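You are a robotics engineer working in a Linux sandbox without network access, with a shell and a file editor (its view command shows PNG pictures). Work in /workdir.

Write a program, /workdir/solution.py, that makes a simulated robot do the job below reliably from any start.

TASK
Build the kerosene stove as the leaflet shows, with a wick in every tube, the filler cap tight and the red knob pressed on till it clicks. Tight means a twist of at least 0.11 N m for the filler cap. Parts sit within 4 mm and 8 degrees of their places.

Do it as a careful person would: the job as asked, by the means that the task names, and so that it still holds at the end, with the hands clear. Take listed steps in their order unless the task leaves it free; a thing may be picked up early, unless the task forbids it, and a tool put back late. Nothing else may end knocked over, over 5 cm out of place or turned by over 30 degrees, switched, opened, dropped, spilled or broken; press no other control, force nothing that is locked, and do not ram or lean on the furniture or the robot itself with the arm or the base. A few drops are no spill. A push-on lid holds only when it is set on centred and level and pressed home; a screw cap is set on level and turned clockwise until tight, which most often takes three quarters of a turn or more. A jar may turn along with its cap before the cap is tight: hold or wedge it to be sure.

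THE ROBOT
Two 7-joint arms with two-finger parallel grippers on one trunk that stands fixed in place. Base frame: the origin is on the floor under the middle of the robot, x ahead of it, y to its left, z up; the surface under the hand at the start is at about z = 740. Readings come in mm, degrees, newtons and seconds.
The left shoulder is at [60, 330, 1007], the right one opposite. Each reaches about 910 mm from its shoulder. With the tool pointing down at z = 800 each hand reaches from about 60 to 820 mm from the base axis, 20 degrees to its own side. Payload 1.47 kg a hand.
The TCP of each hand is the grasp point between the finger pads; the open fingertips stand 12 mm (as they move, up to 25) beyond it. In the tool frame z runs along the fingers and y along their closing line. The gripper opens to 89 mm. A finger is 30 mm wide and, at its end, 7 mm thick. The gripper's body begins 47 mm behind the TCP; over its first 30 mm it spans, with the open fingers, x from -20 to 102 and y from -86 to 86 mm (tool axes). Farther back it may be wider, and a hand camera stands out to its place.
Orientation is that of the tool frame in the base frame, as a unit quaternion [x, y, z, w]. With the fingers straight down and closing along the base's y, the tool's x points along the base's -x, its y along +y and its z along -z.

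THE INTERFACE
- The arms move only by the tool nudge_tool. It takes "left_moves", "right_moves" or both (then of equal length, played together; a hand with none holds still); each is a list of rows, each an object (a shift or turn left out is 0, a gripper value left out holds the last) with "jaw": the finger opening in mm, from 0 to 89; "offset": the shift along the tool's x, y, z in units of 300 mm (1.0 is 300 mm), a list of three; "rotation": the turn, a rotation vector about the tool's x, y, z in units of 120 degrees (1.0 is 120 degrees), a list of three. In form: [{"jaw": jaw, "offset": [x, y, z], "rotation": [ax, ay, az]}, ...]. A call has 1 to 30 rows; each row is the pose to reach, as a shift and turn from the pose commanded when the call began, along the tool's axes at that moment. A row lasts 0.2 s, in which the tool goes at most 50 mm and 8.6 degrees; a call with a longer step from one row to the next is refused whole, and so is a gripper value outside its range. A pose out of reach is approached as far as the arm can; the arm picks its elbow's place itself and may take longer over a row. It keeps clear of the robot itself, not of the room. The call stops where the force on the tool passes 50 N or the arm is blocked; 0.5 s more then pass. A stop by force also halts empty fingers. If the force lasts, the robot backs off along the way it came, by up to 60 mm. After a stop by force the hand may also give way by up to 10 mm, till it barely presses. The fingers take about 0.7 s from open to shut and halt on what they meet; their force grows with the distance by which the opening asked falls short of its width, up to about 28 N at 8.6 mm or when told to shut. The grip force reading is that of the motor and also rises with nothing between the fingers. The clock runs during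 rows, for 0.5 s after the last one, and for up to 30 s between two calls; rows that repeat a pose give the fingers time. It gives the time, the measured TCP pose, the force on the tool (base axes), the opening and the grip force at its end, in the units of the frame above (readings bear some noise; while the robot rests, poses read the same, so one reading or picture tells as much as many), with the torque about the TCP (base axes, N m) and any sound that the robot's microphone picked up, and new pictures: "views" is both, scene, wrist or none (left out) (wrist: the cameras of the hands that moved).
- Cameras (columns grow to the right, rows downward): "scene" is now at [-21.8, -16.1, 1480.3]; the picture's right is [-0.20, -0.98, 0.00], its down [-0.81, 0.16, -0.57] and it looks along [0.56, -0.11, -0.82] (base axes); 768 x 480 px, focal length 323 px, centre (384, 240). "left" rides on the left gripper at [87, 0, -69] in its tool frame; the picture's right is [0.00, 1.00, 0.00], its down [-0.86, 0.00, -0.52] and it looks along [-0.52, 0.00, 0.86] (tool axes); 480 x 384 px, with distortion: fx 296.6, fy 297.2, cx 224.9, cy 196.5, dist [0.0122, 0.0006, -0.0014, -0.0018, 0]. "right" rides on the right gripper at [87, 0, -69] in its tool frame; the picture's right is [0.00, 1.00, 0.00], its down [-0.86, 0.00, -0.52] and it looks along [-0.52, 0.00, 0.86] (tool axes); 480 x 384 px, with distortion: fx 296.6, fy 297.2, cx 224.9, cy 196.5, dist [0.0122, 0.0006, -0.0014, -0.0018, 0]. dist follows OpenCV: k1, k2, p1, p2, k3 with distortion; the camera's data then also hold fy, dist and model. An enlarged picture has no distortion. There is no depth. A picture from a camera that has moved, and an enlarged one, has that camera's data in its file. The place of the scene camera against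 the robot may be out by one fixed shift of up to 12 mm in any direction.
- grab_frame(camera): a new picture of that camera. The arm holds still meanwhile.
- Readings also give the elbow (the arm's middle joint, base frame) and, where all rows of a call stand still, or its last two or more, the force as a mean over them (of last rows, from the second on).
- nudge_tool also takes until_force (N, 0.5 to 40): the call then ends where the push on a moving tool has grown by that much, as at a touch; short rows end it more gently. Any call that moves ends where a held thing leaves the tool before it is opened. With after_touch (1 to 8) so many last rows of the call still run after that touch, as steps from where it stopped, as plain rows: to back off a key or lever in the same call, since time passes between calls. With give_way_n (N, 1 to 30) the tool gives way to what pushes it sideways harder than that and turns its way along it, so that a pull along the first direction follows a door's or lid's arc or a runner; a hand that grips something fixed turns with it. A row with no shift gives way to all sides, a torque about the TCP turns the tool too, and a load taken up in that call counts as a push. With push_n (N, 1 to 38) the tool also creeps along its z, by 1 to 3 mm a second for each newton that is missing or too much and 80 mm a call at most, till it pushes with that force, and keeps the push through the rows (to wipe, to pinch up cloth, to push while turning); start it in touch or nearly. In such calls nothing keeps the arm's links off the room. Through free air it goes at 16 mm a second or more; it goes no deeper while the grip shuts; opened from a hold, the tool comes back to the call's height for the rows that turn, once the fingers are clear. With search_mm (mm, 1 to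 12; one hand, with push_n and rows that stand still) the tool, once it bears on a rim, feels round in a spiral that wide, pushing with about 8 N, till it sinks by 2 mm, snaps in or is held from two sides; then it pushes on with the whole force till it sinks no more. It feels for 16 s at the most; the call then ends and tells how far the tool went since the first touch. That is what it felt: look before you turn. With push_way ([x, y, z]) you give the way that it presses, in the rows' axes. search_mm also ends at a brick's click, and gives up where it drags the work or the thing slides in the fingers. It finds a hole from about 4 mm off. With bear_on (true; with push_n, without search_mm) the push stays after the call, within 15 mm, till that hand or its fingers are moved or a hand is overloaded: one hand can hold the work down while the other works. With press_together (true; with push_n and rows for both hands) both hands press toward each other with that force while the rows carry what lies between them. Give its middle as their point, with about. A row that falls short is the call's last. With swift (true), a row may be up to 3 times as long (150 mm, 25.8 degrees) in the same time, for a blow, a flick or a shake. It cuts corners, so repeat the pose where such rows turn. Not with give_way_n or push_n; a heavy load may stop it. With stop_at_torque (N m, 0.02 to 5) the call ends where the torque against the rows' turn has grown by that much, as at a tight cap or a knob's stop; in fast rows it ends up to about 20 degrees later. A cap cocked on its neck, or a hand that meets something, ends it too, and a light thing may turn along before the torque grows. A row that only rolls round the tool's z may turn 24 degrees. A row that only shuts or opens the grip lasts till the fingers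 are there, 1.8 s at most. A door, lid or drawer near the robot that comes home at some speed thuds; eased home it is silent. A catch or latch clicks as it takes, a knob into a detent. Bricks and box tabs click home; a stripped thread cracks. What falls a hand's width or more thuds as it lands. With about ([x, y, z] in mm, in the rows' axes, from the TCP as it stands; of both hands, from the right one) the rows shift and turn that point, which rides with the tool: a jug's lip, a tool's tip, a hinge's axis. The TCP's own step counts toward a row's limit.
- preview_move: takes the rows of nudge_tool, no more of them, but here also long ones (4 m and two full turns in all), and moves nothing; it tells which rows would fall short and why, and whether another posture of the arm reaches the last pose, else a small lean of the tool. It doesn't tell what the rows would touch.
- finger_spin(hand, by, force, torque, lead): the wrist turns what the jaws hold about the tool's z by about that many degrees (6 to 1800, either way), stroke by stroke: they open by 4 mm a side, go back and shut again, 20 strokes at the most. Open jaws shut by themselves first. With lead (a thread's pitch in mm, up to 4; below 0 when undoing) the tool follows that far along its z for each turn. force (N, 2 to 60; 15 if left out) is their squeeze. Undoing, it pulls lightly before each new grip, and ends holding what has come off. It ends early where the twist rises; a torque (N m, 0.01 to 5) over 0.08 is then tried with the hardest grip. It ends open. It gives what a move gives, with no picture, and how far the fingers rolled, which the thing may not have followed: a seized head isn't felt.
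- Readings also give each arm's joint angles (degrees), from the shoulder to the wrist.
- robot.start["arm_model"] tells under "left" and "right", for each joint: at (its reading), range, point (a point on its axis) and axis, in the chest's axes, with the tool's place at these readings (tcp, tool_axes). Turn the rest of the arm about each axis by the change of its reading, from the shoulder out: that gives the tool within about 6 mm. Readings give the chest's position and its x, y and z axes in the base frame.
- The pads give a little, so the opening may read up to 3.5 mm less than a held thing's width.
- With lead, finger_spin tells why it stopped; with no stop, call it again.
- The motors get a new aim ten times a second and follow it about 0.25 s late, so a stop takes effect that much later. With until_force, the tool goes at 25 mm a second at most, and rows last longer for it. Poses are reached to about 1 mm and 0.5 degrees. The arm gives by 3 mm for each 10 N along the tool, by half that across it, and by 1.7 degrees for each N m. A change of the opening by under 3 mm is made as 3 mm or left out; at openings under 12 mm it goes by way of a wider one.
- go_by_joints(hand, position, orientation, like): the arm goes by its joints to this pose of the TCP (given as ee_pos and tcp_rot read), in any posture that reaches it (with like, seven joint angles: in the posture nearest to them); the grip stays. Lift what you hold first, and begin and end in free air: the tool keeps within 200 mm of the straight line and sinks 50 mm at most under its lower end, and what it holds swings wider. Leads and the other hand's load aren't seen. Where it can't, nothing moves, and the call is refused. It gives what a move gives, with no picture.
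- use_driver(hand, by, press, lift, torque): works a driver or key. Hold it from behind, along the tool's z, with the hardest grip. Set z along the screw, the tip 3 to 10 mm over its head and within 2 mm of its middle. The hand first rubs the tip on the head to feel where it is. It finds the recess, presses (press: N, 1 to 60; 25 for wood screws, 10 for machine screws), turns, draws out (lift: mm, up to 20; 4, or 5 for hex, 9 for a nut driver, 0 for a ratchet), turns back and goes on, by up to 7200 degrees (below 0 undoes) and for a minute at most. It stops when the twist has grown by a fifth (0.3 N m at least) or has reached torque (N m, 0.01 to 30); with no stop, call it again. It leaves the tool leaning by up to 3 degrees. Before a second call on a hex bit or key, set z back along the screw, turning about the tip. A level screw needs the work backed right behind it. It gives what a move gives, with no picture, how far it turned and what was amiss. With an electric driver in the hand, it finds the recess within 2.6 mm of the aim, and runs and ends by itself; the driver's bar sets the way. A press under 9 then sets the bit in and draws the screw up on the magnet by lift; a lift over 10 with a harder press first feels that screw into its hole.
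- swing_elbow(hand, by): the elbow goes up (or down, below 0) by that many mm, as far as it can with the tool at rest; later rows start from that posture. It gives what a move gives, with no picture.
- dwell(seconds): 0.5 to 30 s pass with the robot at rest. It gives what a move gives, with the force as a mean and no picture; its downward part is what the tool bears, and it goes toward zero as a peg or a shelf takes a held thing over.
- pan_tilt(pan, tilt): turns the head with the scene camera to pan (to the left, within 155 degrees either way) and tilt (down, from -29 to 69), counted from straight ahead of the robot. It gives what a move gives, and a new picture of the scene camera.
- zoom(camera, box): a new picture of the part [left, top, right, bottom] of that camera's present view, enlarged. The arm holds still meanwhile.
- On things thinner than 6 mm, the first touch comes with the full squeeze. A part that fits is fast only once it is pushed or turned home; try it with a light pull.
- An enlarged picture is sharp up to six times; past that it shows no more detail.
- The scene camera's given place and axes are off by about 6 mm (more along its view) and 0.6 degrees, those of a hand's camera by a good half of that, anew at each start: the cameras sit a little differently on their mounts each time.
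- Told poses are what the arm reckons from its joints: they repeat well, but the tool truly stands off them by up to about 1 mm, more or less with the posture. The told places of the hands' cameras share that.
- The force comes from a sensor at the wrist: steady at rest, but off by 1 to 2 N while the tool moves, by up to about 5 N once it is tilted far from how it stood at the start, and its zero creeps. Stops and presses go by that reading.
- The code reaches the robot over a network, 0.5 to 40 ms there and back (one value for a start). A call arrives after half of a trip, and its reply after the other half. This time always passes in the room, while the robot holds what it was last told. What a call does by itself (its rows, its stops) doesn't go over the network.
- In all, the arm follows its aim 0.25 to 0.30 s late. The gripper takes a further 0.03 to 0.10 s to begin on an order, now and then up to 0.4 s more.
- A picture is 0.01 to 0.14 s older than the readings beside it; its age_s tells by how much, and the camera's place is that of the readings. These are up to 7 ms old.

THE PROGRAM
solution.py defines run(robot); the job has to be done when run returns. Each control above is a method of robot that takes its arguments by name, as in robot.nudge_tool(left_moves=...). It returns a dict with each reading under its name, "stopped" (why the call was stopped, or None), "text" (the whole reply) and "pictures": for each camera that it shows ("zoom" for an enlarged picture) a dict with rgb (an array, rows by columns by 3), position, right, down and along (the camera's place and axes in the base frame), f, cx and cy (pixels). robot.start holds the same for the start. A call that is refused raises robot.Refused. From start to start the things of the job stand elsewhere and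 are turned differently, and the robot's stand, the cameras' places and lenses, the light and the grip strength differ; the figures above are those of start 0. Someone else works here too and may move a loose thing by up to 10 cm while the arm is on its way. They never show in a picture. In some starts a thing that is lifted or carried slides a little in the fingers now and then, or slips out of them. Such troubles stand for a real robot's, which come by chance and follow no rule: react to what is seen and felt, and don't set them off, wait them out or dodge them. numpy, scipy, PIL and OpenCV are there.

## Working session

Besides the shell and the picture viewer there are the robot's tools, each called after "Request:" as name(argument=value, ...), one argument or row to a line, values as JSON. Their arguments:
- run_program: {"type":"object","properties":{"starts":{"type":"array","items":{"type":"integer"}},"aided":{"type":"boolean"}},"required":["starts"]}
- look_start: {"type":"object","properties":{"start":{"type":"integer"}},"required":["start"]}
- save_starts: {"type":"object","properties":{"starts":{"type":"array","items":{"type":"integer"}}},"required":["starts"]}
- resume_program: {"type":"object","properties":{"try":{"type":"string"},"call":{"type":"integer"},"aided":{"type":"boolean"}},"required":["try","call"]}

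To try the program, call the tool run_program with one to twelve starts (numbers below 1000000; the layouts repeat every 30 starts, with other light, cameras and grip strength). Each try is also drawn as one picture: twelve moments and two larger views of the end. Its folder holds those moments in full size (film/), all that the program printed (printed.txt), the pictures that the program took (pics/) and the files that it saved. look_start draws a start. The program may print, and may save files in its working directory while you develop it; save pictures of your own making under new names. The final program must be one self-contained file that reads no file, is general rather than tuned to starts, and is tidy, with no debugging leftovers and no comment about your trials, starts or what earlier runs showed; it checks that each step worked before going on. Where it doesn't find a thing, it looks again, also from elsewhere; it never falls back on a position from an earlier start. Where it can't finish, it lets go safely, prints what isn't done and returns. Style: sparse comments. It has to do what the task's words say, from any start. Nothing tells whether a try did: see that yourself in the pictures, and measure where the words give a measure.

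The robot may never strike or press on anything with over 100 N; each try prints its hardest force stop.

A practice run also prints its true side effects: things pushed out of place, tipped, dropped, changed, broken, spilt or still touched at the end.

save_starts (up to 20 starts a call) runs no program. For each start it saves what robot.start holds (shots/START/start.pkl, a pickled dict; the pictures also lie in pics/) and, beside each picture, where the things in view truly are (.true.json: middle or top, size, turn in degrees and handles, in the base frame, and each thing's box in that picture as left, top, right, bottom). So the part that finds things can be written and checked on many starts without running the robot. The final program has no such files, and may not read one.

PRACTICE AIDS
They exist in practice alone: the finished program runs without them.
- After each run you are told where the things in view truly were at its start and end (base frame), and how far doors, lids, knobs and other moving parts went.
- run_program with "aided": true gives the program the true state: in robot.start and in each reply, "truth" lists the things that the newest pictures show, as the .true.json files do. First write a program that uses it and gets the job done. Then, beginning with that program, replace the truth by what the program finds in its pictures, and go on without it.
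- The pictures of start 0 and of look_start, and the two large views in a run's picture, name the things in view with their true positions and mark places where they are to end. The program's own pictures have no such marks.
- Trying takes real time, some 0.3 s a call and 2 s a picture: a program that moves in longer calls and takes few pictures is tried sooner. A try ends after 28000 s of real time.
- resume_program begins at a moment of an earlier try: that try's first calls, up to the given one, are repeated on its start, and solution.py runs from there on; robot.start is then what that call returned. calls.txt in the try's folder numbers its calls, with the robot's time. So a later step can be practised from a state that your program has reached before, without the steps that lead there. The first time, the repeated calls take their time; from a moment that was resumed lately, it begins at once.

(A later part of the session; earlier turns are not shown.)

```bash
cd /workdir && cat src/40_arm.py src/50_bench.py
```

```text
# ---------------------------------------------------------------- arms

class Arm:
    WRIST_BACK, WRIST_ASIDE, UPPER, FORE = 247.0, 76.0, 297.7, 351.2
    NEAR, FAR = 160.0, 636.0
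    HOME_JOINTS = [-9, -36, 0, 118, 0, 97, 81]

    def __init__(self, robot, name):
        self.robot, self.name = robot, name
        self.side = 1 if name == 'left' else -1
        self.shoulder = np.array([60.0, 330.0 * self.side, 1007.0])
        self.reply = robot.start
        self.aim = self.pose
        self.home = shift(330, 370 * self.side, 1150) @ tool_down(-90 * self.side)
        self.load = self.grip = self.hold = None

    def read(self, key):
        return np.array(self.reply[f'{self.name}_{key}'], float)

    @property
    def pose(self):
        pose = shift(*self.read('ee_pos'))
        pose[:3, :3] = Rotation.from_quat(self.read('tcp_rot')).as_matrix()
        return pose

    @property
    def width(self):
        return float(self.read('width'))

    @property
    def empty(self):
        return self.width < 1.5

    def bearing(self, point):
        return np.degrees(np.arctan2(point[1] - self.shoulder[1], point[0] - self.shoulder[0]))

    def winding(self, pose):
        """Roll of the wrist, 0 to 360; the last joint's stops lie at both ends."""
        return (heading(pose) - self.bearing(pose[:3, 3])) % 360

    def wrist(self, pose):
        flange = carry(pose, [0, 0, -self.WRIST_BACK]) - self.shoulder
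        aside = flange - pose[:3, 2] * (flange @ pose[:3, 2])
        return flange - self.WRIST_ASIDE * aside / norm(aside)

    def links(self):
        """Points along the upper arm and the forearm."""
        elbow, wrist = self.read('elbow'), self.shoulder + self.wrist(self.pose)
        return np.vstack([np.linspace(self.shoulder, elbow, 6), np.linspace(elbow, wrist, 7)])

    def slack(self, pose):
        """How far inside the arm's reach a pose lies."""
        span = norm(self.wrist(pose))
        return min(self.FAR - span, span - self.NEAR, 3 * (160 - abs(self.winding(pose) - 180)))

    def within_reach(self, pose):
        for _ in range(4):
            wrist = self.wrist(pose)
            excess = norm(wrist) - np.clip(norm(wrist), self.NEAR, self.FAR)
            if not excess:
                break
            pose = shift(*polar(-excess, self.bearing(pose[:3, 3]))) @ pose
        return pose

    def between(self, a, b, fractions):
        """Poses on the way from a to b that keep within reach and off the wrist's stops."""
        lean_a, lean_b = (turn(z=-heading(p)) @ shift(*-p[:3, 3]) @ p for p in (a, b))
        swing = turn_of(inverse(lean_a) @ lean_b)
        wind_a, wind_b = self.winding(a), self.winding(b)
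        poses = []
        for s in fractions:
            point = a[:3, 3] + s * (b[:3, 3] - a[:3, 3])
            yaw = self.bearing(point) + wind_a + s * (wind_b - wind_a)
            pose = shift(*point) @ turn(z=yaw) @ lean_a @ turn(*s * swing)
            poses.append(self.within_reach(pose) if 0.001 < s < 0.999 else pose)
        return poses

    def glide(self, a, b, speed=45.0, ramp=2):
        """Rows of an eased move."""
        marks = np.linspace(0, 1, 25)
        probe = self.between(a, b, marks)
        cost = np.cumsum([0] + [max(norm(q[:3, 3] - p[:3, 3]) / speed, norm(turn_of(inverse(p) @ q)) / 7.8, 1e-6)
                                for p, q in zip(probe, probe[1:])])
        count = int(np.ceil(cost[-1])) + ramp
        middle = np.arange(count) + 0.5
        steps = np.minimum(1, np.minimum(middle, count - middle) / max(ramp, 0.5))
        return self.between(a, b, np.interp(np.cumsum(steps) / steps.sum() * cost[-1], cost, marks))

    def rows(self, poses, jaw=None):
        steps = [inverse(self.aim) @ pose for pose in poses]
        grip = {} if jaw is None else {'jaw': float(jaw)}
        return [{'offset': (s[:3, 3] / 300).tolist(), 'rotation': (turn_of(s) / 120).tolist(), **grip} for s in steps]

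    def play(self, poses, jaw=None, **options):
        """Runs through the poses; gives the reason for a stop, or None."""
        while poses:
            count = 1
            while count < min(30, len(poses)) and norm(turn_of(inverse(self.aim) @ poses[count])) < 170:
                count += 1
            part, poses = poses[:count], poses[count:]
            self.reply = self.robot.nudge_tool(**{f'{self.name}_moves': self.rows(part, jaw)}, **options)
            self.aim = part[-1]
            self.say(f'play{count}')  #DEV
            stop = self.reply['stopped'] or ('out of reach' if 'out of reach' in self.reply['text'] else None)
            if stop or 'push_n' in options:
                self.aim = self.pose
            if self.load and self.empty:
                part, self.load = self.load, None
                part.pose = self.pose @ self.hold
                raise Trouble(f'the {part.kind.name} slipped out of the fingers')
            if stop:
                return stop
        return None

    def settle(self):
        """Corrects the commanded pose where a stop has left it unknown."""
        goal = self.aim
        for _ in range(3):
            miss = inverse(goal) @ self.pose
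            if norm(miss[:3, 3]) < 1.5 and norm(turn_of(miss)) < 0.8:
                return
            log('   settle', miss[:3, 3], turn_of(miss))  #DEV
            self.aim = self.pose
            if self.feel(goal):
                break
        if norm(self.pose[:3, 3] - goal[:3, 3]) > 3:
            self.aim = self.pose
            raise Trouble(f'the {self.name} hand did not reach its place')

    def move(self, *goals, jaw=None, speed=45.0, rest=2):
        poses = []
        for a, b in zip((self.aim,) + goals, goals):
            poses += self.glide(a, b, speed)
        stop = self.play(poses + [goals[-1]] * rest, jaw)
        if stop:
            raise Trouble(stop)
        self.settle()

    def feel(self, goal, speed=4.0, force=4.0):
        """A slow move that ends at a touch; tells whether it did."""
        return bool(self.play(self.glide(self.aim, goal, speed, 1) + [goal], until_force=force))

    def grope(self):
        """Feels round for the way down; ends pressing lightly."""
        self.play([self.aim] * 3, push_n=8, search_mm=4, push_way=(-self.aim[2, :3]).tolist())

    def jaws(self, opening):
        self.play([self.aim] * 3, opening)
        return self.width

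    def can_follow(self, *goals):
        marks = np.linspace(0, 1, 30 // len(goals) + 1)[1:]
        poses = [pose for a, b in zip((self.aim,) + goals, goals) for pose in self.between(a, b, marks)]
        text = self.robot.preview_move(**{f'{self.name}_moves': self.rows(poses)})['text']
        log('   preview', text[:300])  #DEV
        return 'every row is in reach' in text

    @property
    def twisted(self):
        return abs(self.read('joint angles')[2]) > 55

    def untwist(self):
        """Goes home by the joints, into a posture with the elbow up."""
        self.reply = self.robot.go_by_joints(
            hand=self.name, position=self.home[:3, 3].tolist(), like=self.HOME_JOINTS,
            orientation=Rotation.from_matrix(self.home[:3, :3]).as_quat().tolist())
        self.aim = self.pose
        self.say('untwist')  #DEV

    def raise_elbow(self):
        wrist = self.wrist(self.aim)
        span = norm(wrist)
        along = (span ** 2 + self.UPPER ** 2 - self.FORE ** 2) / (2 * span)
        across = np.sqrt(max(self.UPPER ** 2 - along ** 2, 0))
        top = self.shoulder[2] + (along * wrist[2] + across * norm(wrist[:2])) / span
        sag = top - self.read('elbow')[2]
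        if sag > 20:
            with contextlib.suppress(self.robot.Refused):
                self.reply = self.robot.swing_elbow(hand=self.name, by=float(sag))
            self.say(f'elbow {sag:.0f}')  #DEV

    def say(self, tag):  #DEV
        L, h = self.reply, self.name  #DEV
        extra = [l for l in L['text'].split('\n') if not l.startswith(('time', 'left_', 'right_', 'chest', 'head', 'left joints', 'right joints'))]  #DEV
        log('   ', tag, 't', L['time'], h[0], L[h + '_ee_pos'], 'y%.0f l%.0f' % (heading(self.pose), 180 - lean(self.pose)), 'F', L[h + '_ft_force'], 'Tz', L[h + '_ft_torque'][2], 'w', L[h + '_width'], 'q', [int(q) for q in L[h + '_joint angles']], extra or '')  #DEV

# ---------------------------------------------------------------- the workplace

MIDDLE = np.array([520.0, 0.0, TABLE])


class Obstacles:
    def __init__(self, things, boards):
        self.points = np.vstack([np.zeros((0, 3))] + [thing.cloud for thing in things])
        self.boards = boards

    def gap(self, arm, pose, width):
        """Room around the hand and the forearm, up to 25. The ground is known well and counts as farther."""
        middle, half = hand_boxes(round(width))
        ground = (carry(pose, middle)[:, 2] - half @ np.abs(pose[2, :3])).min() - TABLE
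        if ground < BOARD - TABLE + 8:
            ground = min(ground, hand_distance(pose, width, self.boards))
        points = self.points[np.abs(self.points[:, :2] - pose[:2, 3]).max(1) < 550]
        gap = min(3 * (ground - 1), hand_distance(pose, width, points))
        wrist = arm.wrist(pose)
        forearm = arm.shoulder + np.outer([1, 0.87, 0.74], wrist)
        points = points[points[:, 2] > forearm[:, 2].min() - LINK_RADIUS - 25]
        return min(gap, norm(points[:, None] - forearm).min(initial=100) - LINK_RADIUS)

    def carrying_gap(self, arm, pose, width):
        gap = self.gap(arm, pose, width)
        if arm.load:
            kind, held = arm.load.kind, pose @ arm.hold
            local = carry(inverse(held), self.points)
            near = (norm(local[:, :2]) < kind.radius + 25) & (np.abs(local[:, 2] - kind.height / 2) < kind.height / 2 + 25)
            gap = min(gap, kind.shape.distance(local[near]).min(initial=25), kind.shape.lowest(held) - BOARD)
        return gap


class Bench:
    """The table as the cameras have shown it, and the ways over it."""

    def __init__(self, robot):
        self.robot = robot
        self.arms = [Arm(robot, 'left'), Arm(robot, 'right')]
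        self.cameras = {name: Camera(name, robot.start['pictures'][name], arm)
                        for name, arm in zip(('left', 'right', 'scene'), self.arms + [None])}
        self.tank = None
        self.fixtures, self.loose, self.fitted = [], [], []
        self.boards, self.ground = np.zeros((0, 3)), np.zeros((0, 4))
        self.detours = itertools.cycle([(0, 300, 0), (130, 250, 40), (-60, 400, -35)])

    def parts(self):
        for part in self.fitted:
            part.pose = self.tank.pose @ part.seat
        return [self.tank] * (self.tank is not None) + self.fitted + self.loose

    def things(self, *without):
        """All that stands on the table."""
        return [thing for thing in self.parts() + self.fixtures if thing not in without]

    def obstacles(self, *without):
        return Obstacles(self.things(*without), self.boards)

    def around(self, point, *without):
        """What may hide something at that point."""
        for arm in self.arms:
            if arm.load:
                arm.load.pose = arm.pose @ arm.hold
        things = self.things() + [arm.load for arm in self.arms if arm.load]
        return [thing for thing in things if thing not in without and norm(thing.pose[:2, 3] - point[:2]) < 260]

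    def missing(self, kind):
        known = self.loose + self.fitted + [arm.load for arm in self.arms if arm.load]
        return kind.count - sum(part.kind is kind for part in known)

    def clearings(self, part):
        """Some free and flat spots to set a part down on, the handiest first."""
        spots = self.ground[self.ground[:, 3] > part.kind.span + 15]
        room = cKDTree(self.obstacles(part).points[:, :2]).query(spots[:, :2])[0]
        worth = np.minimum(room, 120) + np.minimum(spots[:, 3], 60) - 0.25 * norm(spots[:, :2] - (430, 0))
        chosen = []
        for i in np.argsort(-worth):
            if room[i] > part.kind.span + 20 and all(norm(spots[i, :3] - spot) > 100 for spot in chosen):
                chosen.append(spots[i, :3])
        return chosen[:4]

    # -- ways

    def travel(self, arm, goal, jaw=None):
        """Up, across and down, as low as leaves room."""
        obstacles, start, width = self.obstacles(), arm.aim, max(arm.width, jaw or 0)
        ends = [(pose[:3, 3], obstacles.carrying_gap(arm, pose, width) - 1) for pose in (start, goal)]

        def clear(a, b):
            steps = int(norm(a[:3, 3] - b[:3, 3]) / 20 + norm(turn_of(inverse(a) @ b)) / 10) + 2
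            return all(obstacles.carrying_gap(arm, pose, width)
                       > min([18] + [gap + 0.1 * norm(pose[:2, 3] - end[:2]) for end, gap in ends])
                       for pose in arm.between(a, b, np.linspace(0, 1, steps)))

        def raised(pose, height, back):
            pull = polar(-back, arm.bearing(pose[:3, 3]))
            return arm.within_reach(shift(*pull, height - pose[2, 3]) @ pose)

        for back in (0, 80):
            for height in np.arange(max(start[2, 3], goal[2, 3]), 1250, 20):
                way = [start] + [raised(pose, height, b) for pose, b in
                                 ((start, 0), (start, back), (goal, back), (goal, 0))] + [goal]
                way = [b for a, b in zip([2 * start] + way, way) if not np.allclose(a, b, atol=0.001)]
                if all(clear(a, b) for a, b in zip(way, way[1:])):
                    log(f'  travel {arm.name} at {height:.0f} back {back} to', goal[:3, 3])  #DEV
                    arm.move(*way[1:] or [goal], jaw=jaw)
                    return arm.raise_elbow()
        raise Trouble(f'there is no free way for the {arm.name} hand')

    def park(self, arm):
        if not np.allclose(arm.aim, arm.home, rtol=0.01, atol=0.05):
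            self.travel(arm, arm.home)
        if np.abs(arm.read('joint angles') - arm.HOME_JOINTS).max() > 30:
            arm.untwist()

    def ready(self, arm):
        """Gives this arm the room and a good posture."""
        self.park(self.arms[arm.side > 0])
        if arm.twisted:
            self.park(arm)

    def hover_to_see(self, arm, point, distance, winding):
        """Brings the hand's camera over a point, with the wrist rolled about so far; tells whether it could."""
        options = []
        for wind, tilt, aside, more in itertools.product(range(25, 340, 10), range(-10, 50, 10), (10, 18, 26, 34), (0, 60)):
            axes = tool_down(arm.bearing(point) + wind * arm.side, tilt)
            eye = point - (distance + more) * (axes @ turn(y=-aside))[:3, 2]
            pose = shift(*eye - carry(axes, self.cameras[arm.name].mount[:3, 3])) @ axes
            if pose[2, 3] > 1040 and arm.slack(pose) > 10:
                options.append((abs(wind - winding) + 0.7 * abs(tilt) + 0.5 * abs(aside - 26) + 0.2 * more, pose))
        obstacles = self.obstacles()
        for _, pose in sorted(options, key=lambda option: option[0]):
            if obstacles.carrying_gap(arm, pose, arm.width) > 20:
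                self.ready(arm)
                with contextlib.suppress(Trouble):
                    self.travel(arm, pose)
                    return True
                break
        return False

    # -- looking

    def look(self, name, point=None, radius=0):
        """A list with one new view of the point, or of all that the camera sees; empty if it is out of sight."""
        camera = self.cameras[name]
        box = [0, 0, *camera.size.tolist()] if point is None else camera.box(point, radius)
        if box is None:
            return []
        picture = self.robot.zoom(camera=name, box=box)['pictures']['zoom']
        view = View(picture, camera, [(arm.pose, arm.width) for arm in self.arms],
                    np.vstack([arm.links() for arm in self.arms]))
        note_view(view, picture)  #DEV
        return [view]

    def look_over_table(self):
        for arm in self.arms:
            self.park(arm)
        return [view for x in (380, 660) for y in (-340, 0, 340) for view in self.look('scene', [x, y, 780], 190)]

    def look_round(self, point, radius):
        """Close views of a point from all sides."""
        arm, views = self.arms[int(point[1] < 0)], []
        for winding in (70, 180, 290):
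            if self.hover_to_see(arm, point, 370, winding):
                views += self.look(arm.name, point, radius)
        self.park(arm)
        return views + self.look('scene', point, radius)

    def fly_over(self, middle):
        """The hands' views of the table and closer ones of its middle, each time from other places."""
        ahead, aside, roll = next(self.detours)
        middle, views, close = middle + 70 * UP, [], []
        for arm in self.arms:
            views += self.look(arm.name)
            board = middle + [ahead, aside * arm.side, -50]
            for point, distance, winding in ((board, 450, 230), (middle, 370, 290), (middle, 370, 180),
                                             (middle, 370, 70), (board, 450, 80)):
                if self.hover_to_see(arm, point, distance, winding + roll):
                    views += self.look(arm.name)
                    close += self.look(arm.name, point, 125) if point is middle else []
            self.park(arm)
        return views, close

    def stove(self):
        """The tank with those fitted parts that show clear edges, and those parts."""
        shape = TANK
        parts = [part for part in self.fitted if part.kind.name in ('red knob', 'filler cap', 'heat shield')]
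        for part in parts:
            shape += part.shape.moved(*part.seat[:3, 3])
        if any(part.kind.name == 'outer sleeve' for part in self.fitted):
            shape += tube(57, 71, 160)
        return shape, parts

    def find_tank(self, views):
        shape, parts = self.stove()
        if self.tank:
            pose = self.tank.pose
            fit = Fit(shape, pose, pose, [3, 3, 0, 0, 0, 1.5], nearest_views(views, self.tank.middle, 2),
                      [part for part in self.fitted if part not in parts])
            if fit.search().refine().quality() > 0.45:
                self.tank.pose = fit.pose
                return
        guesses = standing_guesses(replace(STOVE, shape=shape), Area(views, (200, -550), (950, 550), 3), [])
        found = detect(1, guesses, views, [])
        if not found:
            raise Trouble('the tank is not to be seen')
        self.tank = Part(STOVE, shift(*found[0].pose[:2, 3], TABLE) @ turn(z=heading(found[0].pose)))

    def calibrate(self, close, scene):
        """Takes the cameras' mounting errors from the tank, which all of them see."""
        pose = self.tank.pose
        singles = [Fit(TANK, pose, pose, [9, 9, 0, 0, 0, 1], [view]).search(8) for view in close]
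        singles = [single for single in singles if single.quality() > 0.4]
        if len({single.views[0].camera for single in singles}) < 2 or len(singles) < 4:
            raise Trouble('the hands do not see the tank')
        pose = pose @ motion(np.mean([single.change for single in singles], 0))
        fit = Fit(TANK, pose, pose @ shift(z=80), [6, 6, 0, 0, 0, 1], [single.views[0] for single in singles])
        for view, single in zip(fit.views, singles):
            found, meant = (carry(p, 80 * UP) for p in (single.pose, pose))
            fit.slips[view] = (view.project(found) - view.project(meant)) / view.scale(meant)
        fit.refine((4, 4, 3, 2, 1.5), True)
        axes, camera = fit.pose @ shift(z=80), self.cameras['scene']
        seen = Fit(TANK, fit.pose, axes, [15, 15, 0, 0, 0, 1], scene).search(8)
        camera.error = inverse(camera.mount) @ fit.pose @ inverse(seen.pose) @ camera.mount @ camera.error
        seen = Fit(TANK, fit.pose, axes, [0] * 6, scene).refine((4, 3, 2, 1.5, 1.5), True)
        log('calibrated', fit.pose[:3, 3], heading(fit.pose), fit.quality(), seen.quality(), [c.error[:3, 3] for c in self.cameras.values()])  #DEV
        if min(fit.quality(), seen.quality()) < 0.45:
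            raise Trouble('the cameras do not agree on the tank')
        self.tank.pose = fit.pose

    def get_bearings(self):
        """The first look at the table."""
        self.tank, self.fixtures, self.loose = None, [], []
        for camera in self.cameras.values():
            camera.error = np.eye(4)
        scene, whole = self.look_over_table(), self.look('scene')
        balance(self.cameras['scene'], whole, MIDDLE)
        try:
            self.find_tank(scene)
        except Trouble:
            views = self.fly_over(MIDDLE)[0]
            for arm in self.arms:
                balance(self.cameras[arm.name], views, MIDDLE)
            self.find_tank(scene + views)
        self.fixtures = find_leaflet(whole + scene, self.tank.pose[:3, 3])
        views, close = self.fly_over(self.tank.pose[:3, 3])
        self.calibrate(close, scene)
        for camera in self.cameras.values():
            balance(camera, scene + views, self.tank.pose[:3, 3])
        self.map_ground(scene + views)
        self.find_parts(scene + views)
        if any(self.missing(kind) for kind in KINDS.values()):
            self.survey(KINDS.values())

    def survey(self, needed, spot=None, seated=()):
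        """Looks for the parts anew, first near a spot and at some seats, then all over while a needed one is missing."""
        refuted = []
        for round_ in range(3):
            views = self.look_over_table()
            self.find_tank(views)
            if spot is not None and not round_:
                views += self.look_round(spot, 150)
            else:
                wide, close = self.fly_over(self.tank.pose[:3, 3])
                self.map_ground(views + wide)
                views += wide + close
            self.find_parts(views, seated, refuted)
            if not any(self.missing(kind) for kind in needed):
                return

    def table(self, views):
        x, y = self.tank.pose[:2, 3]
        return Area(views, (x - 330, y - 680), (x + 420, y + 680))

    def map_ground(self, views):
        """Notes where the boards lie, and for the bare places how far the next thing or edge is."""
        area, ground = self.table(views), []
        for paint, z in ((BARE, TABLE), (WOOD, BOARD)):
            mask = cv2.morphologyEx(np.uint8(area.paint(paint, z) > 0.45), cv2.MORPH_OPEN, np.ones((3, 3)))
            margin = area.step * cv2.distanceTransform(np.pad(mask, 1), cv2.DIST_L2, 3)[1:-1, 1:-1]
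            ground.append(np.dstack([area.xy, 0 * margin + z, margin])[::5, ::5].reshape(-1, 4))
        spots = area.xy[::2, ::2][cv2.dilate(mask, None)[::2, ::2] > 0]
        self.boards, self.ground = np.c_[spots, np.full(len(spots), BOARD)], np.vstack(ground)

    def still_there(self, part, views):
        others = self.around(part.middle, part)
        fit = Fit(part.shape, part.pose, part.axes, [2, 2, 1.5, 1, 1, 0], nearest_views(views, part.middle, 3, others), others)
        return fit.search(4).refine().quality() > 0.28 or fit.seen < 25

    def find_parts(self, views, seated=(), refuted=()):
        """Keeps the loose parts that are still there and adds the missing ones. Seated are parts that may be fitted."""
        self.loose = known = [part for part in self.loose if self.still_there(part, views)]
        table, refuted = self.table(views), refuted if isinstance(refuted, list) else []

        def add(kind, guesses):
            fresh = (guess for guess in guesses if not guess[1].clashes(refuted))
            self.loose = self.loose + detect(self.missing(kind), fresh, views, self.parts())

        for kind in KINDS.values():
            if self.missing(kind):
                add(kind, standing_guesses(kind, table, self.parts()))
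        for kind in KINDS.values():
            if self.missing(kind):
                add(kind, [(0.5, Part(kind, self.tank.pose @ part.seat)) for part in seated if part.kind is kind])
            if self.missing(kind):
                stove = Area(views, self.tank.pose[:2, 3] - 130, self.tank.pose[:2, 3] + 130)
                guesses = (stray_guesses(kind, table, TABLE + 9 * np.arange(4))
                           + stray_guesses(kind, stove, TABLE + 9 * np.arange(4, 20)))
                add(kind, sorted(guesses, key=lambda guess: -guess[0]))
        note_bench(self, views)  #DEV
        for part in [part for part in self.loose if part not in known]:
            if part.in_holder:
                self.fixtures = [thing for thing in self.fixtures if norm(thing.pose[:2, 3] - part.pose[:2, 3]) > 15]
                self.fixtures.append(Thing(part.kind.holder, part.pose))
            elif part.stray or part.kind.tumbles:
                views = self.look_round(part.middle, 25 + part.kind.span)
                quality = recognise(part, views, self.things(part))
                note_bench(self, views, 'close')  #DEV
                log(f'   examined q {quality:.2f}')  #DEV
                if quality < 0.33:
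                    self.loose.remove(part)
                    refuted.append(part)
            if not part.in_holder: log('  ', part.kind.name, part.middle, 'lean %.1f' % lean(part.pose), 'axis', part.pose[:3, 2])  #DEV

    def refit(self, part, arm):
        """Measures a loose part from close by."""
        kind, middle, before = part.kind, part.middle, part.pose
        views = self.look(arm.name, middle, 25 + kind.span) + self.look('scene', middle, 45 + kind.span)
        others, tipping, spin = self.around(middle, part), max(0.6 * part.tipping, 0.5), 1.5 * bool(kind.period)
        doubt = [2.5, 2.5, 0.5 if part.in_holder else 2, tipping, tipping, spin]
        fit = Fit(kind.shape, part.pose, part.axes, doubt, views, others).search().refine()
        part.pose = fit.pose
        flat = part.flat()
        if norm(turn_of(inverse(flat) @ part.pose)) < 0.7 * part.tipping and norm(flat[:3, 3] - part.pose[:3, 3]) < 6:
            axes = shift(*carry(flat, kind.height / 2 * UP))
            level = Fit(kind.shape, flat, axes, [1.5, 1.5, 0.2, 0.1, 0.1, 2 if 45 < lean(flat) < 135 else spin], views, others)
            fit = level if level.search(3).refine().quality() > fit.quality() - 0.1 else fit
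        note_fit('refit', fit, before)  #DEV
        if fit.quality() < 0.35:
            part.pose = before
            raise Trouble(f'the {kind.name} is not where it was')
        part.pose = fit.pose

    def sight(self, arm, point, radius, *extra):
        """Follows the tank, and gives new views of the point that agree with it."""
        views, (shape, parts), followed = [], self.stove(), False
        for view in self.look(arm.name, point, radius) + self.look('scene', point, radius + 20):
            others = self.around(point, self.tank, *parts) + list(extra)
            fit = Fit(shape, self.tank.pose, shift(*point), [2, 2, 1.5, 0, 0, 0.6], [view], others)
            sure = fit.search(4).refine().quality() > 0.4 and fit.seen > 60
            note_fit('tank', fit, self.tank.pose)  #DEV
            if sure and view.camera.arm:
                self.tank.pose = shift(z=TABLE - fit.pose[2, 3]) @ fit.pose
            if sure:
                view.told, view.play = self.tank.pose @ inverse(fit.pose) @ view.told, 0.0005
            if sure or view.camera.arm:
                views.append(view)
            followed |= sure
        if not followed:
            raise Trouble('the tank is not where it was')
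        return views
```

```bash
cd /workdir && cat src/60_build.py
```

```text
# ---------------------------------------------------------------- planning

ANGLES = np.arange(0, 360, 10)
STEEPEST = 62


def tight_cost(gap, slack, tool):
    """How much a tool pose suffers from little room, little reach and its slant."""
    if gap < 1 or slack < 3:
        return np.inf
    return 0.6 * max(0, 7 - gap) ** 2 + 0.25 * max(0, 45 - slack) + 0.175 * slant(tool)


def parting(grip):
    """The opening that lets go."""
    return max(12.0, grip.width + 7)


def withdrawn(kind, pose, grip, tool):
    """The tool drawn back from a grasp until the fingers are well clear of the part."""
    axis = pose[:3, 2] * np.sign(-pose[:3, 2] @ tool[:3, 2])
    way = axis if grip.offset or axis[2] > 0.9 else UP
    corners = carry(tool, [[x, 0, fingertip(grip.width)] for x in (-15.5, 15.5)])
    return shift(*way * ((carry(pose, kind.shape.cloud) @ way).max() - (corners @ way).min() + 22)) @ tool


@dataclass
class Plan:
    """Take is the tool in the frame of the part at pose. A stopover is a goal on the table instead of the seat."""
    cost: float
    arm: Arm
    pose: np.ndarray
    grip: Grip
    take: np.ndarray
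    opening: float
    put: np.ndarray
    stopover: bool


class Planner:
    """Chooses hands and grasps for one part among the things on the bench."""

    def __init__(self, bench, part):
        self.bench, self.part, self.kind = bench, part, part.kind
        self.obstacles = bench.obstacles(part)

    def taking(self, arm, pose, grip, take):
        """Cost and opening of a grasp."""
        tool, options = pose @ take, [(np.inf, 0)]
        if slant(tool) > STEEPEST or arm.slack(tool) < 3:
            return options[0]
        above = withdrawn(self.kind, pose, grip, tool)
        slack = min(arm.slack(tool), arm.slack(above))
        for spare, cost in (16, 0), (9, 5):
            opening = max(grip.width + spare, 12)
            cost += tight_cost(self.obstacles.gap(arm, tool, opening), slack, tool)
            if (cost < min(options)[0] and hand_distance(take, opening, self.kind.shape.cloud) > 1
                    and self.obstacles.gap(arm, above, opening) > 3):
                options.append((cost, opening))
        return min(options)

    def putting(self, arm, grip, seat, tool, stopover=False):
        """Cost of a tool pose at the seat, and how far above it the part has to be let go."""
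        kind, options = self.kind, [(np.inf, 0)]
        hover = shift(z=45 if stopover else kind.hovers[0]) @ tool
        slack = min(arm.slack(tool), arm.slack(hover) + 10) if slant(tool) < STEEPEST else 0
        if slack < 13:
            return options[0]
        for rise in [0] if stopover else np.linspace(0, kind.guided - 2, 1 + int(kind.guided / 5)):
            gap = self.obstacles.gap(arm, shift(z=rise) @ tool, parting(grip))
            options.append((0.3 * rise + tight_cost(gap, slack, tool), rise))
            if gap > 7:
                break
        cost, rise = min(options)
        if cost < np.inf and kind.radius < 20 and not stopover:
            eye = (hover @ self.bench.cameras[arm.name].mount)[:3, 3]
            foot = carry(seat, [kind.hovers[0] * UP])
            cost += 12 * any(part.hides(foot, eye)[0] for part in self.bench.fitted)
        return cost, rise

    def grasps(self, pose, goal):
        """Grasps, each at all angles about the axis, that are not too steep at either end; the least steep first."""
        kind, grasps = self.kind, []
        poses = [pose, pose @ kind.flip] if kind.reversible and lean(pose) > 45 else [pose]
        for pose, grip in itertools.product(poses, kind.grips):
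            end = kind.flip if kind.tumbles and lean(pose) > 130 else np.eye(4)
            if lean(pose) > 45:
                end = end @ turn(z=np.degrees(np.arctan2(-pose[2, 1], -pose[2, 0]))) if lean(pose) < 130 else end
            for tilt, side in itertools.product(grip.tilts, (1, -1) if grip.offset else (1,)):
                takes = [end @ turn(z=angle) @ grip.pose(tilt, side) for angle in ANGLES]
                slants = [min(slant(place @ take) for take in takes) for place in (pose, goal)]
                if max(slants) < STEEPEST:
                    grasps.append((grip.cost + 3 * (tilt < 0), 0.175 * sum(slants), pose, grip, takes))
        return sorted(grasps, key=lambda grasp: grasp[0] + grasp[1])

    def plans(self, start, goal, stopover=False, wanted=2):
        """Ways to take the part from one pose to another, the best first."""
        plans = []
        for (base, least, pose, grip, takes), arm in itertools.product(self.grasps(start, goal), self.bench.arms):
            base += 0.02 * max(0, 150 - arm.side * pose[1, 3])
            if sum(plan.cost < base + least for plan in plans) >= wanted:
                continue
            starts, openings = np.transpose([self.taking(arm, pose, grip, take) for take in takes])
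            if starts.min() == np.inf:
                continue
            ends = np.array([self.putting(arm, grip, goal, goal @ take, stopover)[0] for take in takes])
            here, there = (np.array([arm.winding(place @ take) for take in takes]) for place in (pose, goal))
            costs = (base + (starts + 0.01 * np.abs(here - arm.winding(arm.aim)))[:, None] + ends
                     + 0.03 * np.abs(here[:, None] - there))
            if self.kind.period:
                costs[(ANGLES[:, None] - ANGLES) % self.kind.period > 0] = np.inf
            i, j = np.unravel_index(costs.argmin(), costs.shape)
            if costs[i, j] < np.inf:
                plans.append(Plan(costs[i, j], arm, pose, grip, takes[i], openings[i], goal @ takes[j], stopover))
        return sorted(plans, key=lambda plan: plan.cost)

    def stopovers(self, seat):
        """Ways to set the part down so that it can go on to the seat, or at least on a freer spot."""
        kind, pose, moves = self.kind, self.part.pose, []
        rests = [kind.rest()] + [kind.rest(90, angle) for angle in range(0, 360, 45) if kind.may_lie and lean(pose) > 45]
        for spot in self.bench.clearings(self.part):
            plans = []
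            for rest in rests + [kind.rest(180)] * (kind.tumbles and lean(pose) > 130):
                there = shift(*spot) @ rest
                for plan in self.plans(pose, there, True, 1)[:1]:
                    onward = self.plans(there, seat, False, 1)
                    if onward:
                        plans.append(replace(plan, cost=plan.cost + onward[0].cost))
                    elif norm(spot[:2] - pose[:2, 3]) > 60:
                        moves.append(plan)
            yield from sorted(plans, key=lambda plan: plan.cost)
        yield from moves

    def choose(self, seat, shun):
        """The best plan that the arm can follow; after failures the first few come last."""
        plans = self.plans(self.part.pose, seat, False, 2 + shun)[:8]
        for plan in itertools.chain(plans[shun:], plans[:shun], self.stopovers(seat)):
            log(f'plan {self.kind.name} cost {plan.cost:.1f} {plan.arm.name} slant {slant(plan.pose @ plan.take):.0f} {slant(plan.put):.0f} wind {plan.arm.winding(plan.pose @ plan.take):.0f} {plan.arm.winding(plan.put):.0f} open {plan.opening:.0f} level {plan.grip.level} stopover {plan.stopover} cpu {time.process_time():.0f}')  #DEV
            self.bench.ready(plan.arm)
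            tool = plan.pose @ plan.take
            hover = shift(z=45 if plan.stopover else self.kind.hovers[0]) @ plan.put
            if plan.arm.can_follow(withdrawn(self.kind, plan.pose, plan.grip, tool), tool, hover, plan.put):
                return plan
        return None


# ---------------------------------------------------------------- assembling

STEPS = ('red knob', 'filler cap', 'wick', 'inner sleeve', 'flame spreader', 'outer sleeve', 'heat shield', 'leg',
         'pot ring')
CAP_GRIP = Grip(30, -4, 7)
CAP_ON, CAP_TIGHT = 71, 62
LEAD = 4.0
TWIST = 0.18


class Builder:
    def __init__(self, robot):
        self.robot = robot
        self.bench = Bench(robot)
        self.part = None
        self.failures = 0
        self.clicked = self.tight = False

    # -- the order of things

    def build(self):
        for arm in self.bench.arms:
            arm.move(arm.within_reach(shift(z=max(0, 1130 - arm.aim[2, 3])) @ arm.aim))
            arm.untwist()
        self.persist(self.bench.get_bearings)
        for kind in (KINDS[name] for name in STEPS):
            while self.free_seats(kind):
                self.persist(functools.partial(self.mount, kind), kind)
            if kind.name == 'filler cap':
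                self.persist(self.tighten, kind)

    def persist(self, step, kind=None):
        """Does a step; after a mishap it gets clear, looks again and has another go."""
        for self.failures in range(7):
            log(f'==== {kind and kind.name} go {self.failures} t {self.robot_time():.0f} cpu {time.process_time():.0f}')  #DEV
            try:
                if self.failures:
                    self.recover(kind)
                return step()
            except (Trouble, self.robot.Refused) as trouble:
                log('TROUBLE', trouble)  #DEV
                print(f'Trying again: {trouble}.')
        raise Trouble('it failed again and again')

    def get_clear(self, keep_load):
        for arm in self.bench.arms:
            if arm.aim[2, 3] < 1040:
                arm.feel(arm.within_reach(shift(z=55) @ arm.aim), 8, 12)
            if arm.load and not keep_load:
                self.put_aside(arm)
            if not arm.load and arm.width < 20:
                arm.jaws(30)

    def recover(self, kind):
        bench = self.bench
        self.get_clear(keep_load=self.failures % 2)
        if any(arm.load for arm in bench.arms):
            bench.find_tank(bench.look_over_table())
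        elif kind:
            if self.part in bench.loose and self.failures > 1:
                bench.loose.remove(self.part)
            seated = [Part(kind, None) for _ in self.free_seats(kind)]
            for part, seat in zip(seated, self.free_seats(kind)):
                part.seat = seat
            bench.survey([kind], self.part.middle if self.part else None, seated)
            for part, seat in itertools.product(list(bench.loose), self.free_seats(kind)):
                if part.kind is kind and self.sits(part.pose, seat) and (self.clicked or kind.name != 'red knob'):
                    self.note_fitted(part)

    def finish(self):
        """Lets go, clears the hands away and says what is left to do."""
        for step in (lambda: self.get_clear(False), *(functools.partial(self.bench.park, arm) for arm in self.bench.arms)):
            with contextlib.suppress(Trouble, self.robot.Refused):
                step()
        fitted = [part.kind.name for part in self.bench.fitted]
        left = [f'{KINDS[name].count - fitted.count(name)} x {name}' for name in STEPS if fitted.count(name) < KINDS[name].count]
        left += ['tightening the filler cap'] * (not self.tight)
        print('Not done: ' + ', '.join(left) + '.' if left else 'The stove is built.')

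    def seats(self, kind):
        """Where the parts of a kind belong, in the tank's frame."""
        def fitted(name):
            return [part.seat for part in self.bench.fitted if part.kind.name == name]

        if kind.name == 'flame spreader':
            return [shift(*carry(fitted('inner sleeve')[0], 85 * UP)[:2], 148)]
        if kind.name == 'pot ring':
            tips = np.array([carry(seat, 130 * UP)[:2] for seat in fitted('leg')])
            middle = tips.mean(0)
            return [shift(*middle, 180) @ turn(z=np.angle((((tips - middle) @ [1, 1j]) ** 3).sum(), deg=True) / 3)]
        radius, angles, z = {
            'red knob': (RIM_CIRCLE, [0], 65), 'filler cap': (RIM_CIRCLE, [NECK_ANGLE], CAP_ON),
            'wick': (WICK_CIRCLE, TUBE_ANGLES, 71), 'inner sleeve': (0, [0], 71), 'outer sleeve': (0, [0], 63),
            'heat shield': (0, [0], 55), 'leg': (RIM_CIRCLE, SOCKET_ANGLES, 55)}[kind.name]
        return [shift(*polar(radius, angle), z) for angle in angles]

    def free_seats(self, kind):
        """The farthest first."""
        taken = [part.seat for part in self.bench.fitted if part.kind is kind]
        free = [seat for seat in self.seats(kind) if all(norm(seat[:2, 3] - other[:2, 3]) > 10 for other in taken)]
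        return sorted(free, key=lambda seat: -(self.bench.tank.pose @ seat)[0, 3])

    def mount(self, kind):
        """Brings one part of a kind to its seat."""
        for seat in self.free_seats(kind)[:1]:
            held = [arm for arm in self.bench.arms if arm.load]
            arm = held[0] if held else self.fetch(kind, self.bench.tank.pose @ seat)
            seat = self.deliver(arm, seat)
            if kind.name == 'red knob':
                self.press_home(arm)
            part = self.let_go(arm)
            self.check_seated(arm, part, seat)
            self.note_fitted(part)

    def note_fitted(self, part):
        part.seat = inverse(self.bench.tank.pose) @ part.pose
        self.bench.loose = [other for other in self.bench.loose if other is not part]
        self.bench.fitted.append(part)

    # -- picking up and setting aside

    def fetch(self, kind, seat):
        """Picks a part up so that it can go on its seat; gives the arm that holds it."""
        for _ in range(7):
            parts = [part for part in self.bench.loose if part.kind is kind]
            if not parts:
                raise Trouble(f'no {kind.name} is to be seen')
            for self.part in sorted(parts, key=lambda part: (part.in_holder, norm(part.pose[:2, 3] - seat[:2, 3]))):
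                planner = Planner(self.bench, self.part)
                plan = planner.choose(seat, self.failures // 2)
                if plan:
                    break
            else:
                raise Trouble(f'no hand can bring the {kind.name} to its place')
            arm, part = plan.arm, self.part
            part.pose = plan.pose
            self.bench.travel(arm, withdrawn(kind, part.pose, plan.grip, part.pose @ plan.take), plan.opening)
            self.bench.refit(part, arm)
            if planner.taking(arm, part.pose, plan.grip, plan.take)[0] < np.inf:
                self.pick_up(part, plan)
                if not plan.stopover:
                    return arm
                self.set_down(arm, plan.put)
        raise Trouble(f'there is no room to take the {kind.name}')

    def pick_up(self, part, plan):
        arm, grip, kind, tool = plan.arm, plan.grip, part.kind, part.pose @ plan.take
        above = withdrawn(kind, part.pose, grip, tool)
        thin = isinstance(grip, FlankGrip) and kind.radius < 10
        arm.move(above, rest=0)
        if arm.feel(shift(z=-3 * thin) @ tool, 5):
            if norm(arm.pose[:3, 3] - tool[:3, 3]) > 3.5:
                arm.move(above, speed=15)
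                raise Trouble(f'the fingers met something on the way to the {kind.name}')
            arm.play([shift(z=0.5) @ arm.aim] * 2)
        if abs(arm.jaws(0) - grip.width) > 2.7:
            arm.jaws(plan.opening)
            arm.move(above, speed=15)
            raise Trouble(f'the fingers missed the {kind.name}')
        self.bench.loose.remove(part)
        arm.load, arm.grip, arm.hold = part, grip, inverse(arm.aim) @ part.pose
        lift = part.pose[:3, 2] * (kind.holder.cloud[:, 2].max() + 22) if part.in_holder else 45 * UP
        part.in_holder = False
        arm.move(shift(*lift) @ arm.aim, speed=15, rest=0)

    def set_down(self, arm, tool):
        """Sets the held part on the table, with the tool about at that pose."""
        self.bench.travel(arm, shift(z=45) @ tool)
        if not arm.feel(shift(z=5) @ tool, 5) and not arm.feel(shift(z=-25) @ tool, 2):
            raise Trouble(f'the {arm.load.kind.name} finds no ground')
        part = self.let_go(arm)
        part.pose, part.stray = part.flat(), True
        self.bench.loose.append(part)

    def put_aside(self, arm):
        part = arm.load
        part.pose = arm.aim @ arm.hold
        for spot in self.bench.clearings(part):
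            tool = shift(*spot - [*part.middle[:2], part.shape.lowest(part.pose)]) @ arm.aim
            if min(arm.slack(tool), self.bench.obstacles().gap(arm, shift(z=5) @ tool, parting(arm.grip))) > 3:
                return self.set_down(arm, tool)
        raise Trouble(f'there is no place to put the {part.kind.name} aside')

    def let_go(self, arm):
        part, grip = arm.load, arm.grip
        part.pose = arm.pose @ arm.hold
        arm.load = None
        arm.jaws(parting(grip))
        arm.move(withdrawn(part.kind, part.pose, grip, arm.aim), speed=15)
        return part

    # -- fitting

    def measure_load(self, arm, seat):
        """Finds how the part lies in the fingers, in the same pictures as the tank."""
        part, pose = arm.load, arm.pose @ arm.hold
        kind, grip = part.kind, arm.grip
        point = (carry(pose, kind.height * UP) + seat[:3, 3]) / 2
        views = self.bench.sight(arm, point, max(65 + 0.7 * kind.radius, 15 + point[2] - seat[2, 3]))
        axes = shift(*carry(arm.pose, 17 * UP)) @ turn(z=heading(arm.pose))
        doubts = ([[3, 2, 2.5, 2.5, 2, 2 * bool(kind.period)], [8, 3, 7, 4, 7, 5 * bool(kind.period)]] if grip.offset
                  else [[2.5, 2, 2.5, 0.4, 1.5, 0], [6, 2, 7, 1, 9, 0]])
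        near, far = (Fit(kind.shape, pose, axes, doubt, views, self.bench.around(point, part)).search(rounds).refine()
                     for doubt, rounds in zip(doubts, (6, 8)))
        fit = far if far.quality() > near.quality() + 0.04 else near
        log(f'  near {near.quality():.2f} far {far.quality():.2f}')  #DEV
        note_fit('held', fit, pose)  #DEV
        if fit.quality() < 0.3:
            raise Trouble(f'the {kind.name} is not as it was taken')
        arm.hold = inverse(arm.pose) @ fit.pose

    def line_up(self, arm, seat, hover):
        """Brings the held part over its seat, which is given in the tank's frame."""
        for _ in range(4):
            self.measure_load(arm, self.bench.tank.pose @ seat)
            goal = shift(z=hover) @ self.bench.tank.pose @ seat @ inverse(arm.hold)
            miss = inverse(arm.pose @ arm.hold) @ goal @ arm.hold
            arm.move(goal, speed=10)
            if norm(miss[:3, 3]) < 3 and norm(turn_of(miss)) < 4:
                return
        raise Trouble(f'the {arm.load.kind.name} does not line up')

    def best_spin(self, arm, seat):
        """The seat turned so that the hand has most room, and how far above it the part has to be let go."""
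        planner, options = Planner(self.bench, arm.load), []
        for spin in range(0, 360, planner.kind.period or 5):
            pose = self.bench.tank.pose @ seat @ turn(z=spin)
            tool = pose @ inverse(arm.hold)
            cost, rise = planner.putting(arm, arm.grip, pose, tool)
            options.append((cost + 0.03 * abs(arm.winding(tool) - arm.winding(arm.aim)), rise, spin))
        cost, rise, spin = min(options)
        log(f'spin cost {cost:.1f} rise {rise} spin {spin}')  #DEV
        if cost == np.inf:
            raise Trouble(f'the {planner.kind.name} cannot be set down as it is held')
        return seat @ turn(z=spin), rise

    def deliver(self, arm, seat):
        """Sets the held part on its seat; gives that seat as the part is turned."""
        bench, kind = self.bench, arm.load.kind

        def tool(height):
            return shift(z=height) @ bench.tank.pose @ seat @ inverse(arm.hold)

        for _ in range(3):
            hold = arm.hold
            seat, rise = self.best_spin(arm, seat)
            bench.travel(arm, tool(kind.hovers[0]))
            self.line_up(arm, seat, kind.hovers[0])
            slid = inverse(hold) @ arm.hold
            if norm(slid[:3, 3]) < 5 and norm(turn_of(slid)) < 5:
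                break
        for attempt in range(3):
            blocked = False
            for hover in kind.hovers[1:]:
                blocked = arm.feel(tool(hover), 5)
                if not blocked:
                    self.line_up(arm, seat, hover)
            stages = ((kind.entry + 4, 5), (max(kind.entry - 4, rise), 1.2), (rise - 1.0 * (not rise), 3))
            blocked = blocked or any(arm.feel(tool(height), speed) for height, speed in stages)
            if attempt and kind.guided < arm.pose[2, 3] - tool(0)[2, 3] < kind.entry + 4:
                arm.grope()
            log(f'lowered to {arm.pose[2, 3] - tool(0)[2, 3]:.1f} blocked {blocked}')  #DEV
            if arm.pose[2, 3] - tool(0)[2, 3] < kind.guided:
                return seat
            arm.move(shift(z=tool(kind.hovers[0])[2, 3] - arm.aim[2, 3]) @ arm.aim, speed=10)
            self.line_up(arm, seat, kind.hovers[0])
        raise Trouble(f'the {kind.name} does not go onto its seat')

    def sits(self, pose, seat):
        miss = inverse(self.bench.tank.pose @ seat) @ pose
        return norm(miss[:2, 3]) < 4 and abs(miss[2, 3]) < 5 and lean(miss) < 6

    def check_seated(self, arm, part, seat):
        """Looks whether a part sits as it should."""
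        kind = part.kind
        part.pose = self.bench.tank.pose @ seat
        views = self.bench.sight(arm, part.middle, 65 + 0.7 * kind.radius, part)
        pose = self.bench.tank.pose @ seat
        doubt = [1.2, 1.2, 5, 1.5, 1.5, 1.5 * bool(kind.period)]
        fit = Fit(kind.shape, pose, pose, doubt, views, self.bench.around(part.middle, part)).search().refine()
        note_fit('seated', fit, pose)  #DEV
        if fit.quality() < 0.3 or not self.sits(fit.pose, seat):
            raise Trouble(f'the {kind.name} does not sit in its place')
        part.pose = fit.pose

    def press_home(self, arm):
        start, zero = arm.aim, min(arm.read('ft_force')[2], 4)
        for depth in np.arange(2, 15, 2.0):
            arm.play([shift(z=-depth) @ start] * 2)
            self.clicked = any(sound in arm.reply['text'] for sound in ('snap', 'click'))
            if self.clicked or arm.read('ft_force')[2] - zero > 32:
                break
        arm.play([shift(z=0.5) @ arm.pose] * 2)
        if not self.clicked:
            raise Trouble('the red knob does not click')

    # -- the filler cap

    def screw_stroke(self, neck):
        """The arm, the first tool pose and the length of the best stroke at the cap."""
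        obstacles, best = self.bench.obstacles(self.part), (0, None, None, 0)
        for tilt, arm in itertools.product(CAP_GRIP.tilts, self.bench.arms):
            tools = [neck @ turn(z=-angle) @ CAP_GRIP.pose(tilt) for angle in ANGLES]
            free = [min(arm.slack(tool), arm.slack(shift(z=45) @ tool)) > 8
                    and obstacles.gap(arm, shift(z=-3) @ tool, CAP_GRIP.width + 10) > 2.5 for tool in tools] * 2
            for i, tool in enumerate(tools):
                steps = min((free[i:] + [False]).index(False) - 1, 15)
                worth = (10 * steps * (1 - abs(tilt) / 120) - 0.05 * norm(arm.aim[:3, 3] - neck[:3, 3])
                         - 0.02 * abs(arm.winding(tool) - 180 - 5 * steps) + 100)
                if steps > 1 and worth > best[0]:
                    best = worth, arm, tool, 10 * steps
        if not best[1]:
            raise Trouble('no hand can turn the filler cap')
        return best[1:]

    def stroke(self, arm, start, length, axis):
        """Turns the cap clockwise by that much at most; tells whether it bears the twist."""
        def at(angle, sink):
            return shift(*axis[:2], -sink) @ turn(z=-angle) @ shift(*-axis[:2]) @ start

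        def twist():
            return (arm.read('ft_torque') + np.cross((arm.pose[:3, 3] - axis) / 1000, arm.read('ft_force')))[2]

        zero, angle = twist(), 0
        if abs(arm.jaws(0) - CAP_GRIP.width) > 2.7:
            raise Trouble('the fingers missed the filler cap')
        while angle < length - 2:
            angles = np.linspace(angle, length, int((length - angle) / 7.5) + 2)[1:]
            stop = arm.play([at(a, 1.2 + LEAD * a / 360) for a in angles], stop_at_torque=0.09)
            if not stop:
                break
            angle = max(angle, (heading(start) - heading(arm.pose) + 20) % 360 - 20)
            sink = start[2, 3] - arm.pose[2, 3]
            for _ in range(8):
                angle += 1.5
                arm.play([at(angle, sink)] * 3)
                log(f'   twist {twist() - zero:.3f}')  #DEV
                if twist() - zero > TWIST:
                    return True
        return False

    def tighten(self):
        bench, seat = self.bench, self.seats(KINDS['filler cap'])[0]
        self.part = cap = next(part for part in bench.fitted if part.kind.name == 'filler cap')
        arm, start, length = self.screw_stroke(bench.tank.pose @ seat)
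        log('stroke', arm.name, slant(start), arm.winding(start), length)  #DEV
        bench.ready(arm)
        bench.travel(arm, shift(z=45) @ start, 40)
        start = inverse(bench.tank.pose) @ start
        bench.sight(arm, cap.middle, 80)
        start, axis = bench.tank.pose @ start, (bench.tank.pose @ seat)[:3, 3]
        arm.move(shift(z=45) @ start)
        if arm.feel(start, 5):
            raise Trouble('the fingers met something on the way to the filler cap')
        for _ in range(int(1500 / length) + 1):
            try:
                self.tight = self.stroke(arm, start, length, axis)
            finally:
                arm.jaws(40)
            if self.tight:
                break
            arm.move(start)
        else:
            raise Trouble('the filler cap does not get tight')
        arm.move(shift(z=45) @ arm.aim, speed=15)
        cap.seat = seat = shift(z=CAP_TIGHT - CAP_ON) @ seat
        self.check_seated(arm, cap, seat)

    def robot_time(self):  #DEV
        return max(a.reply['time'] for a in self.bench.arms)  #DEV


def run(robot):
    builder = Builder(robot)
    try:
        builder.build()
    except (Trouble, robot.Refused) as trouble:
        print(f'Stopping: {trouble}.')
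    builder.finish()
```

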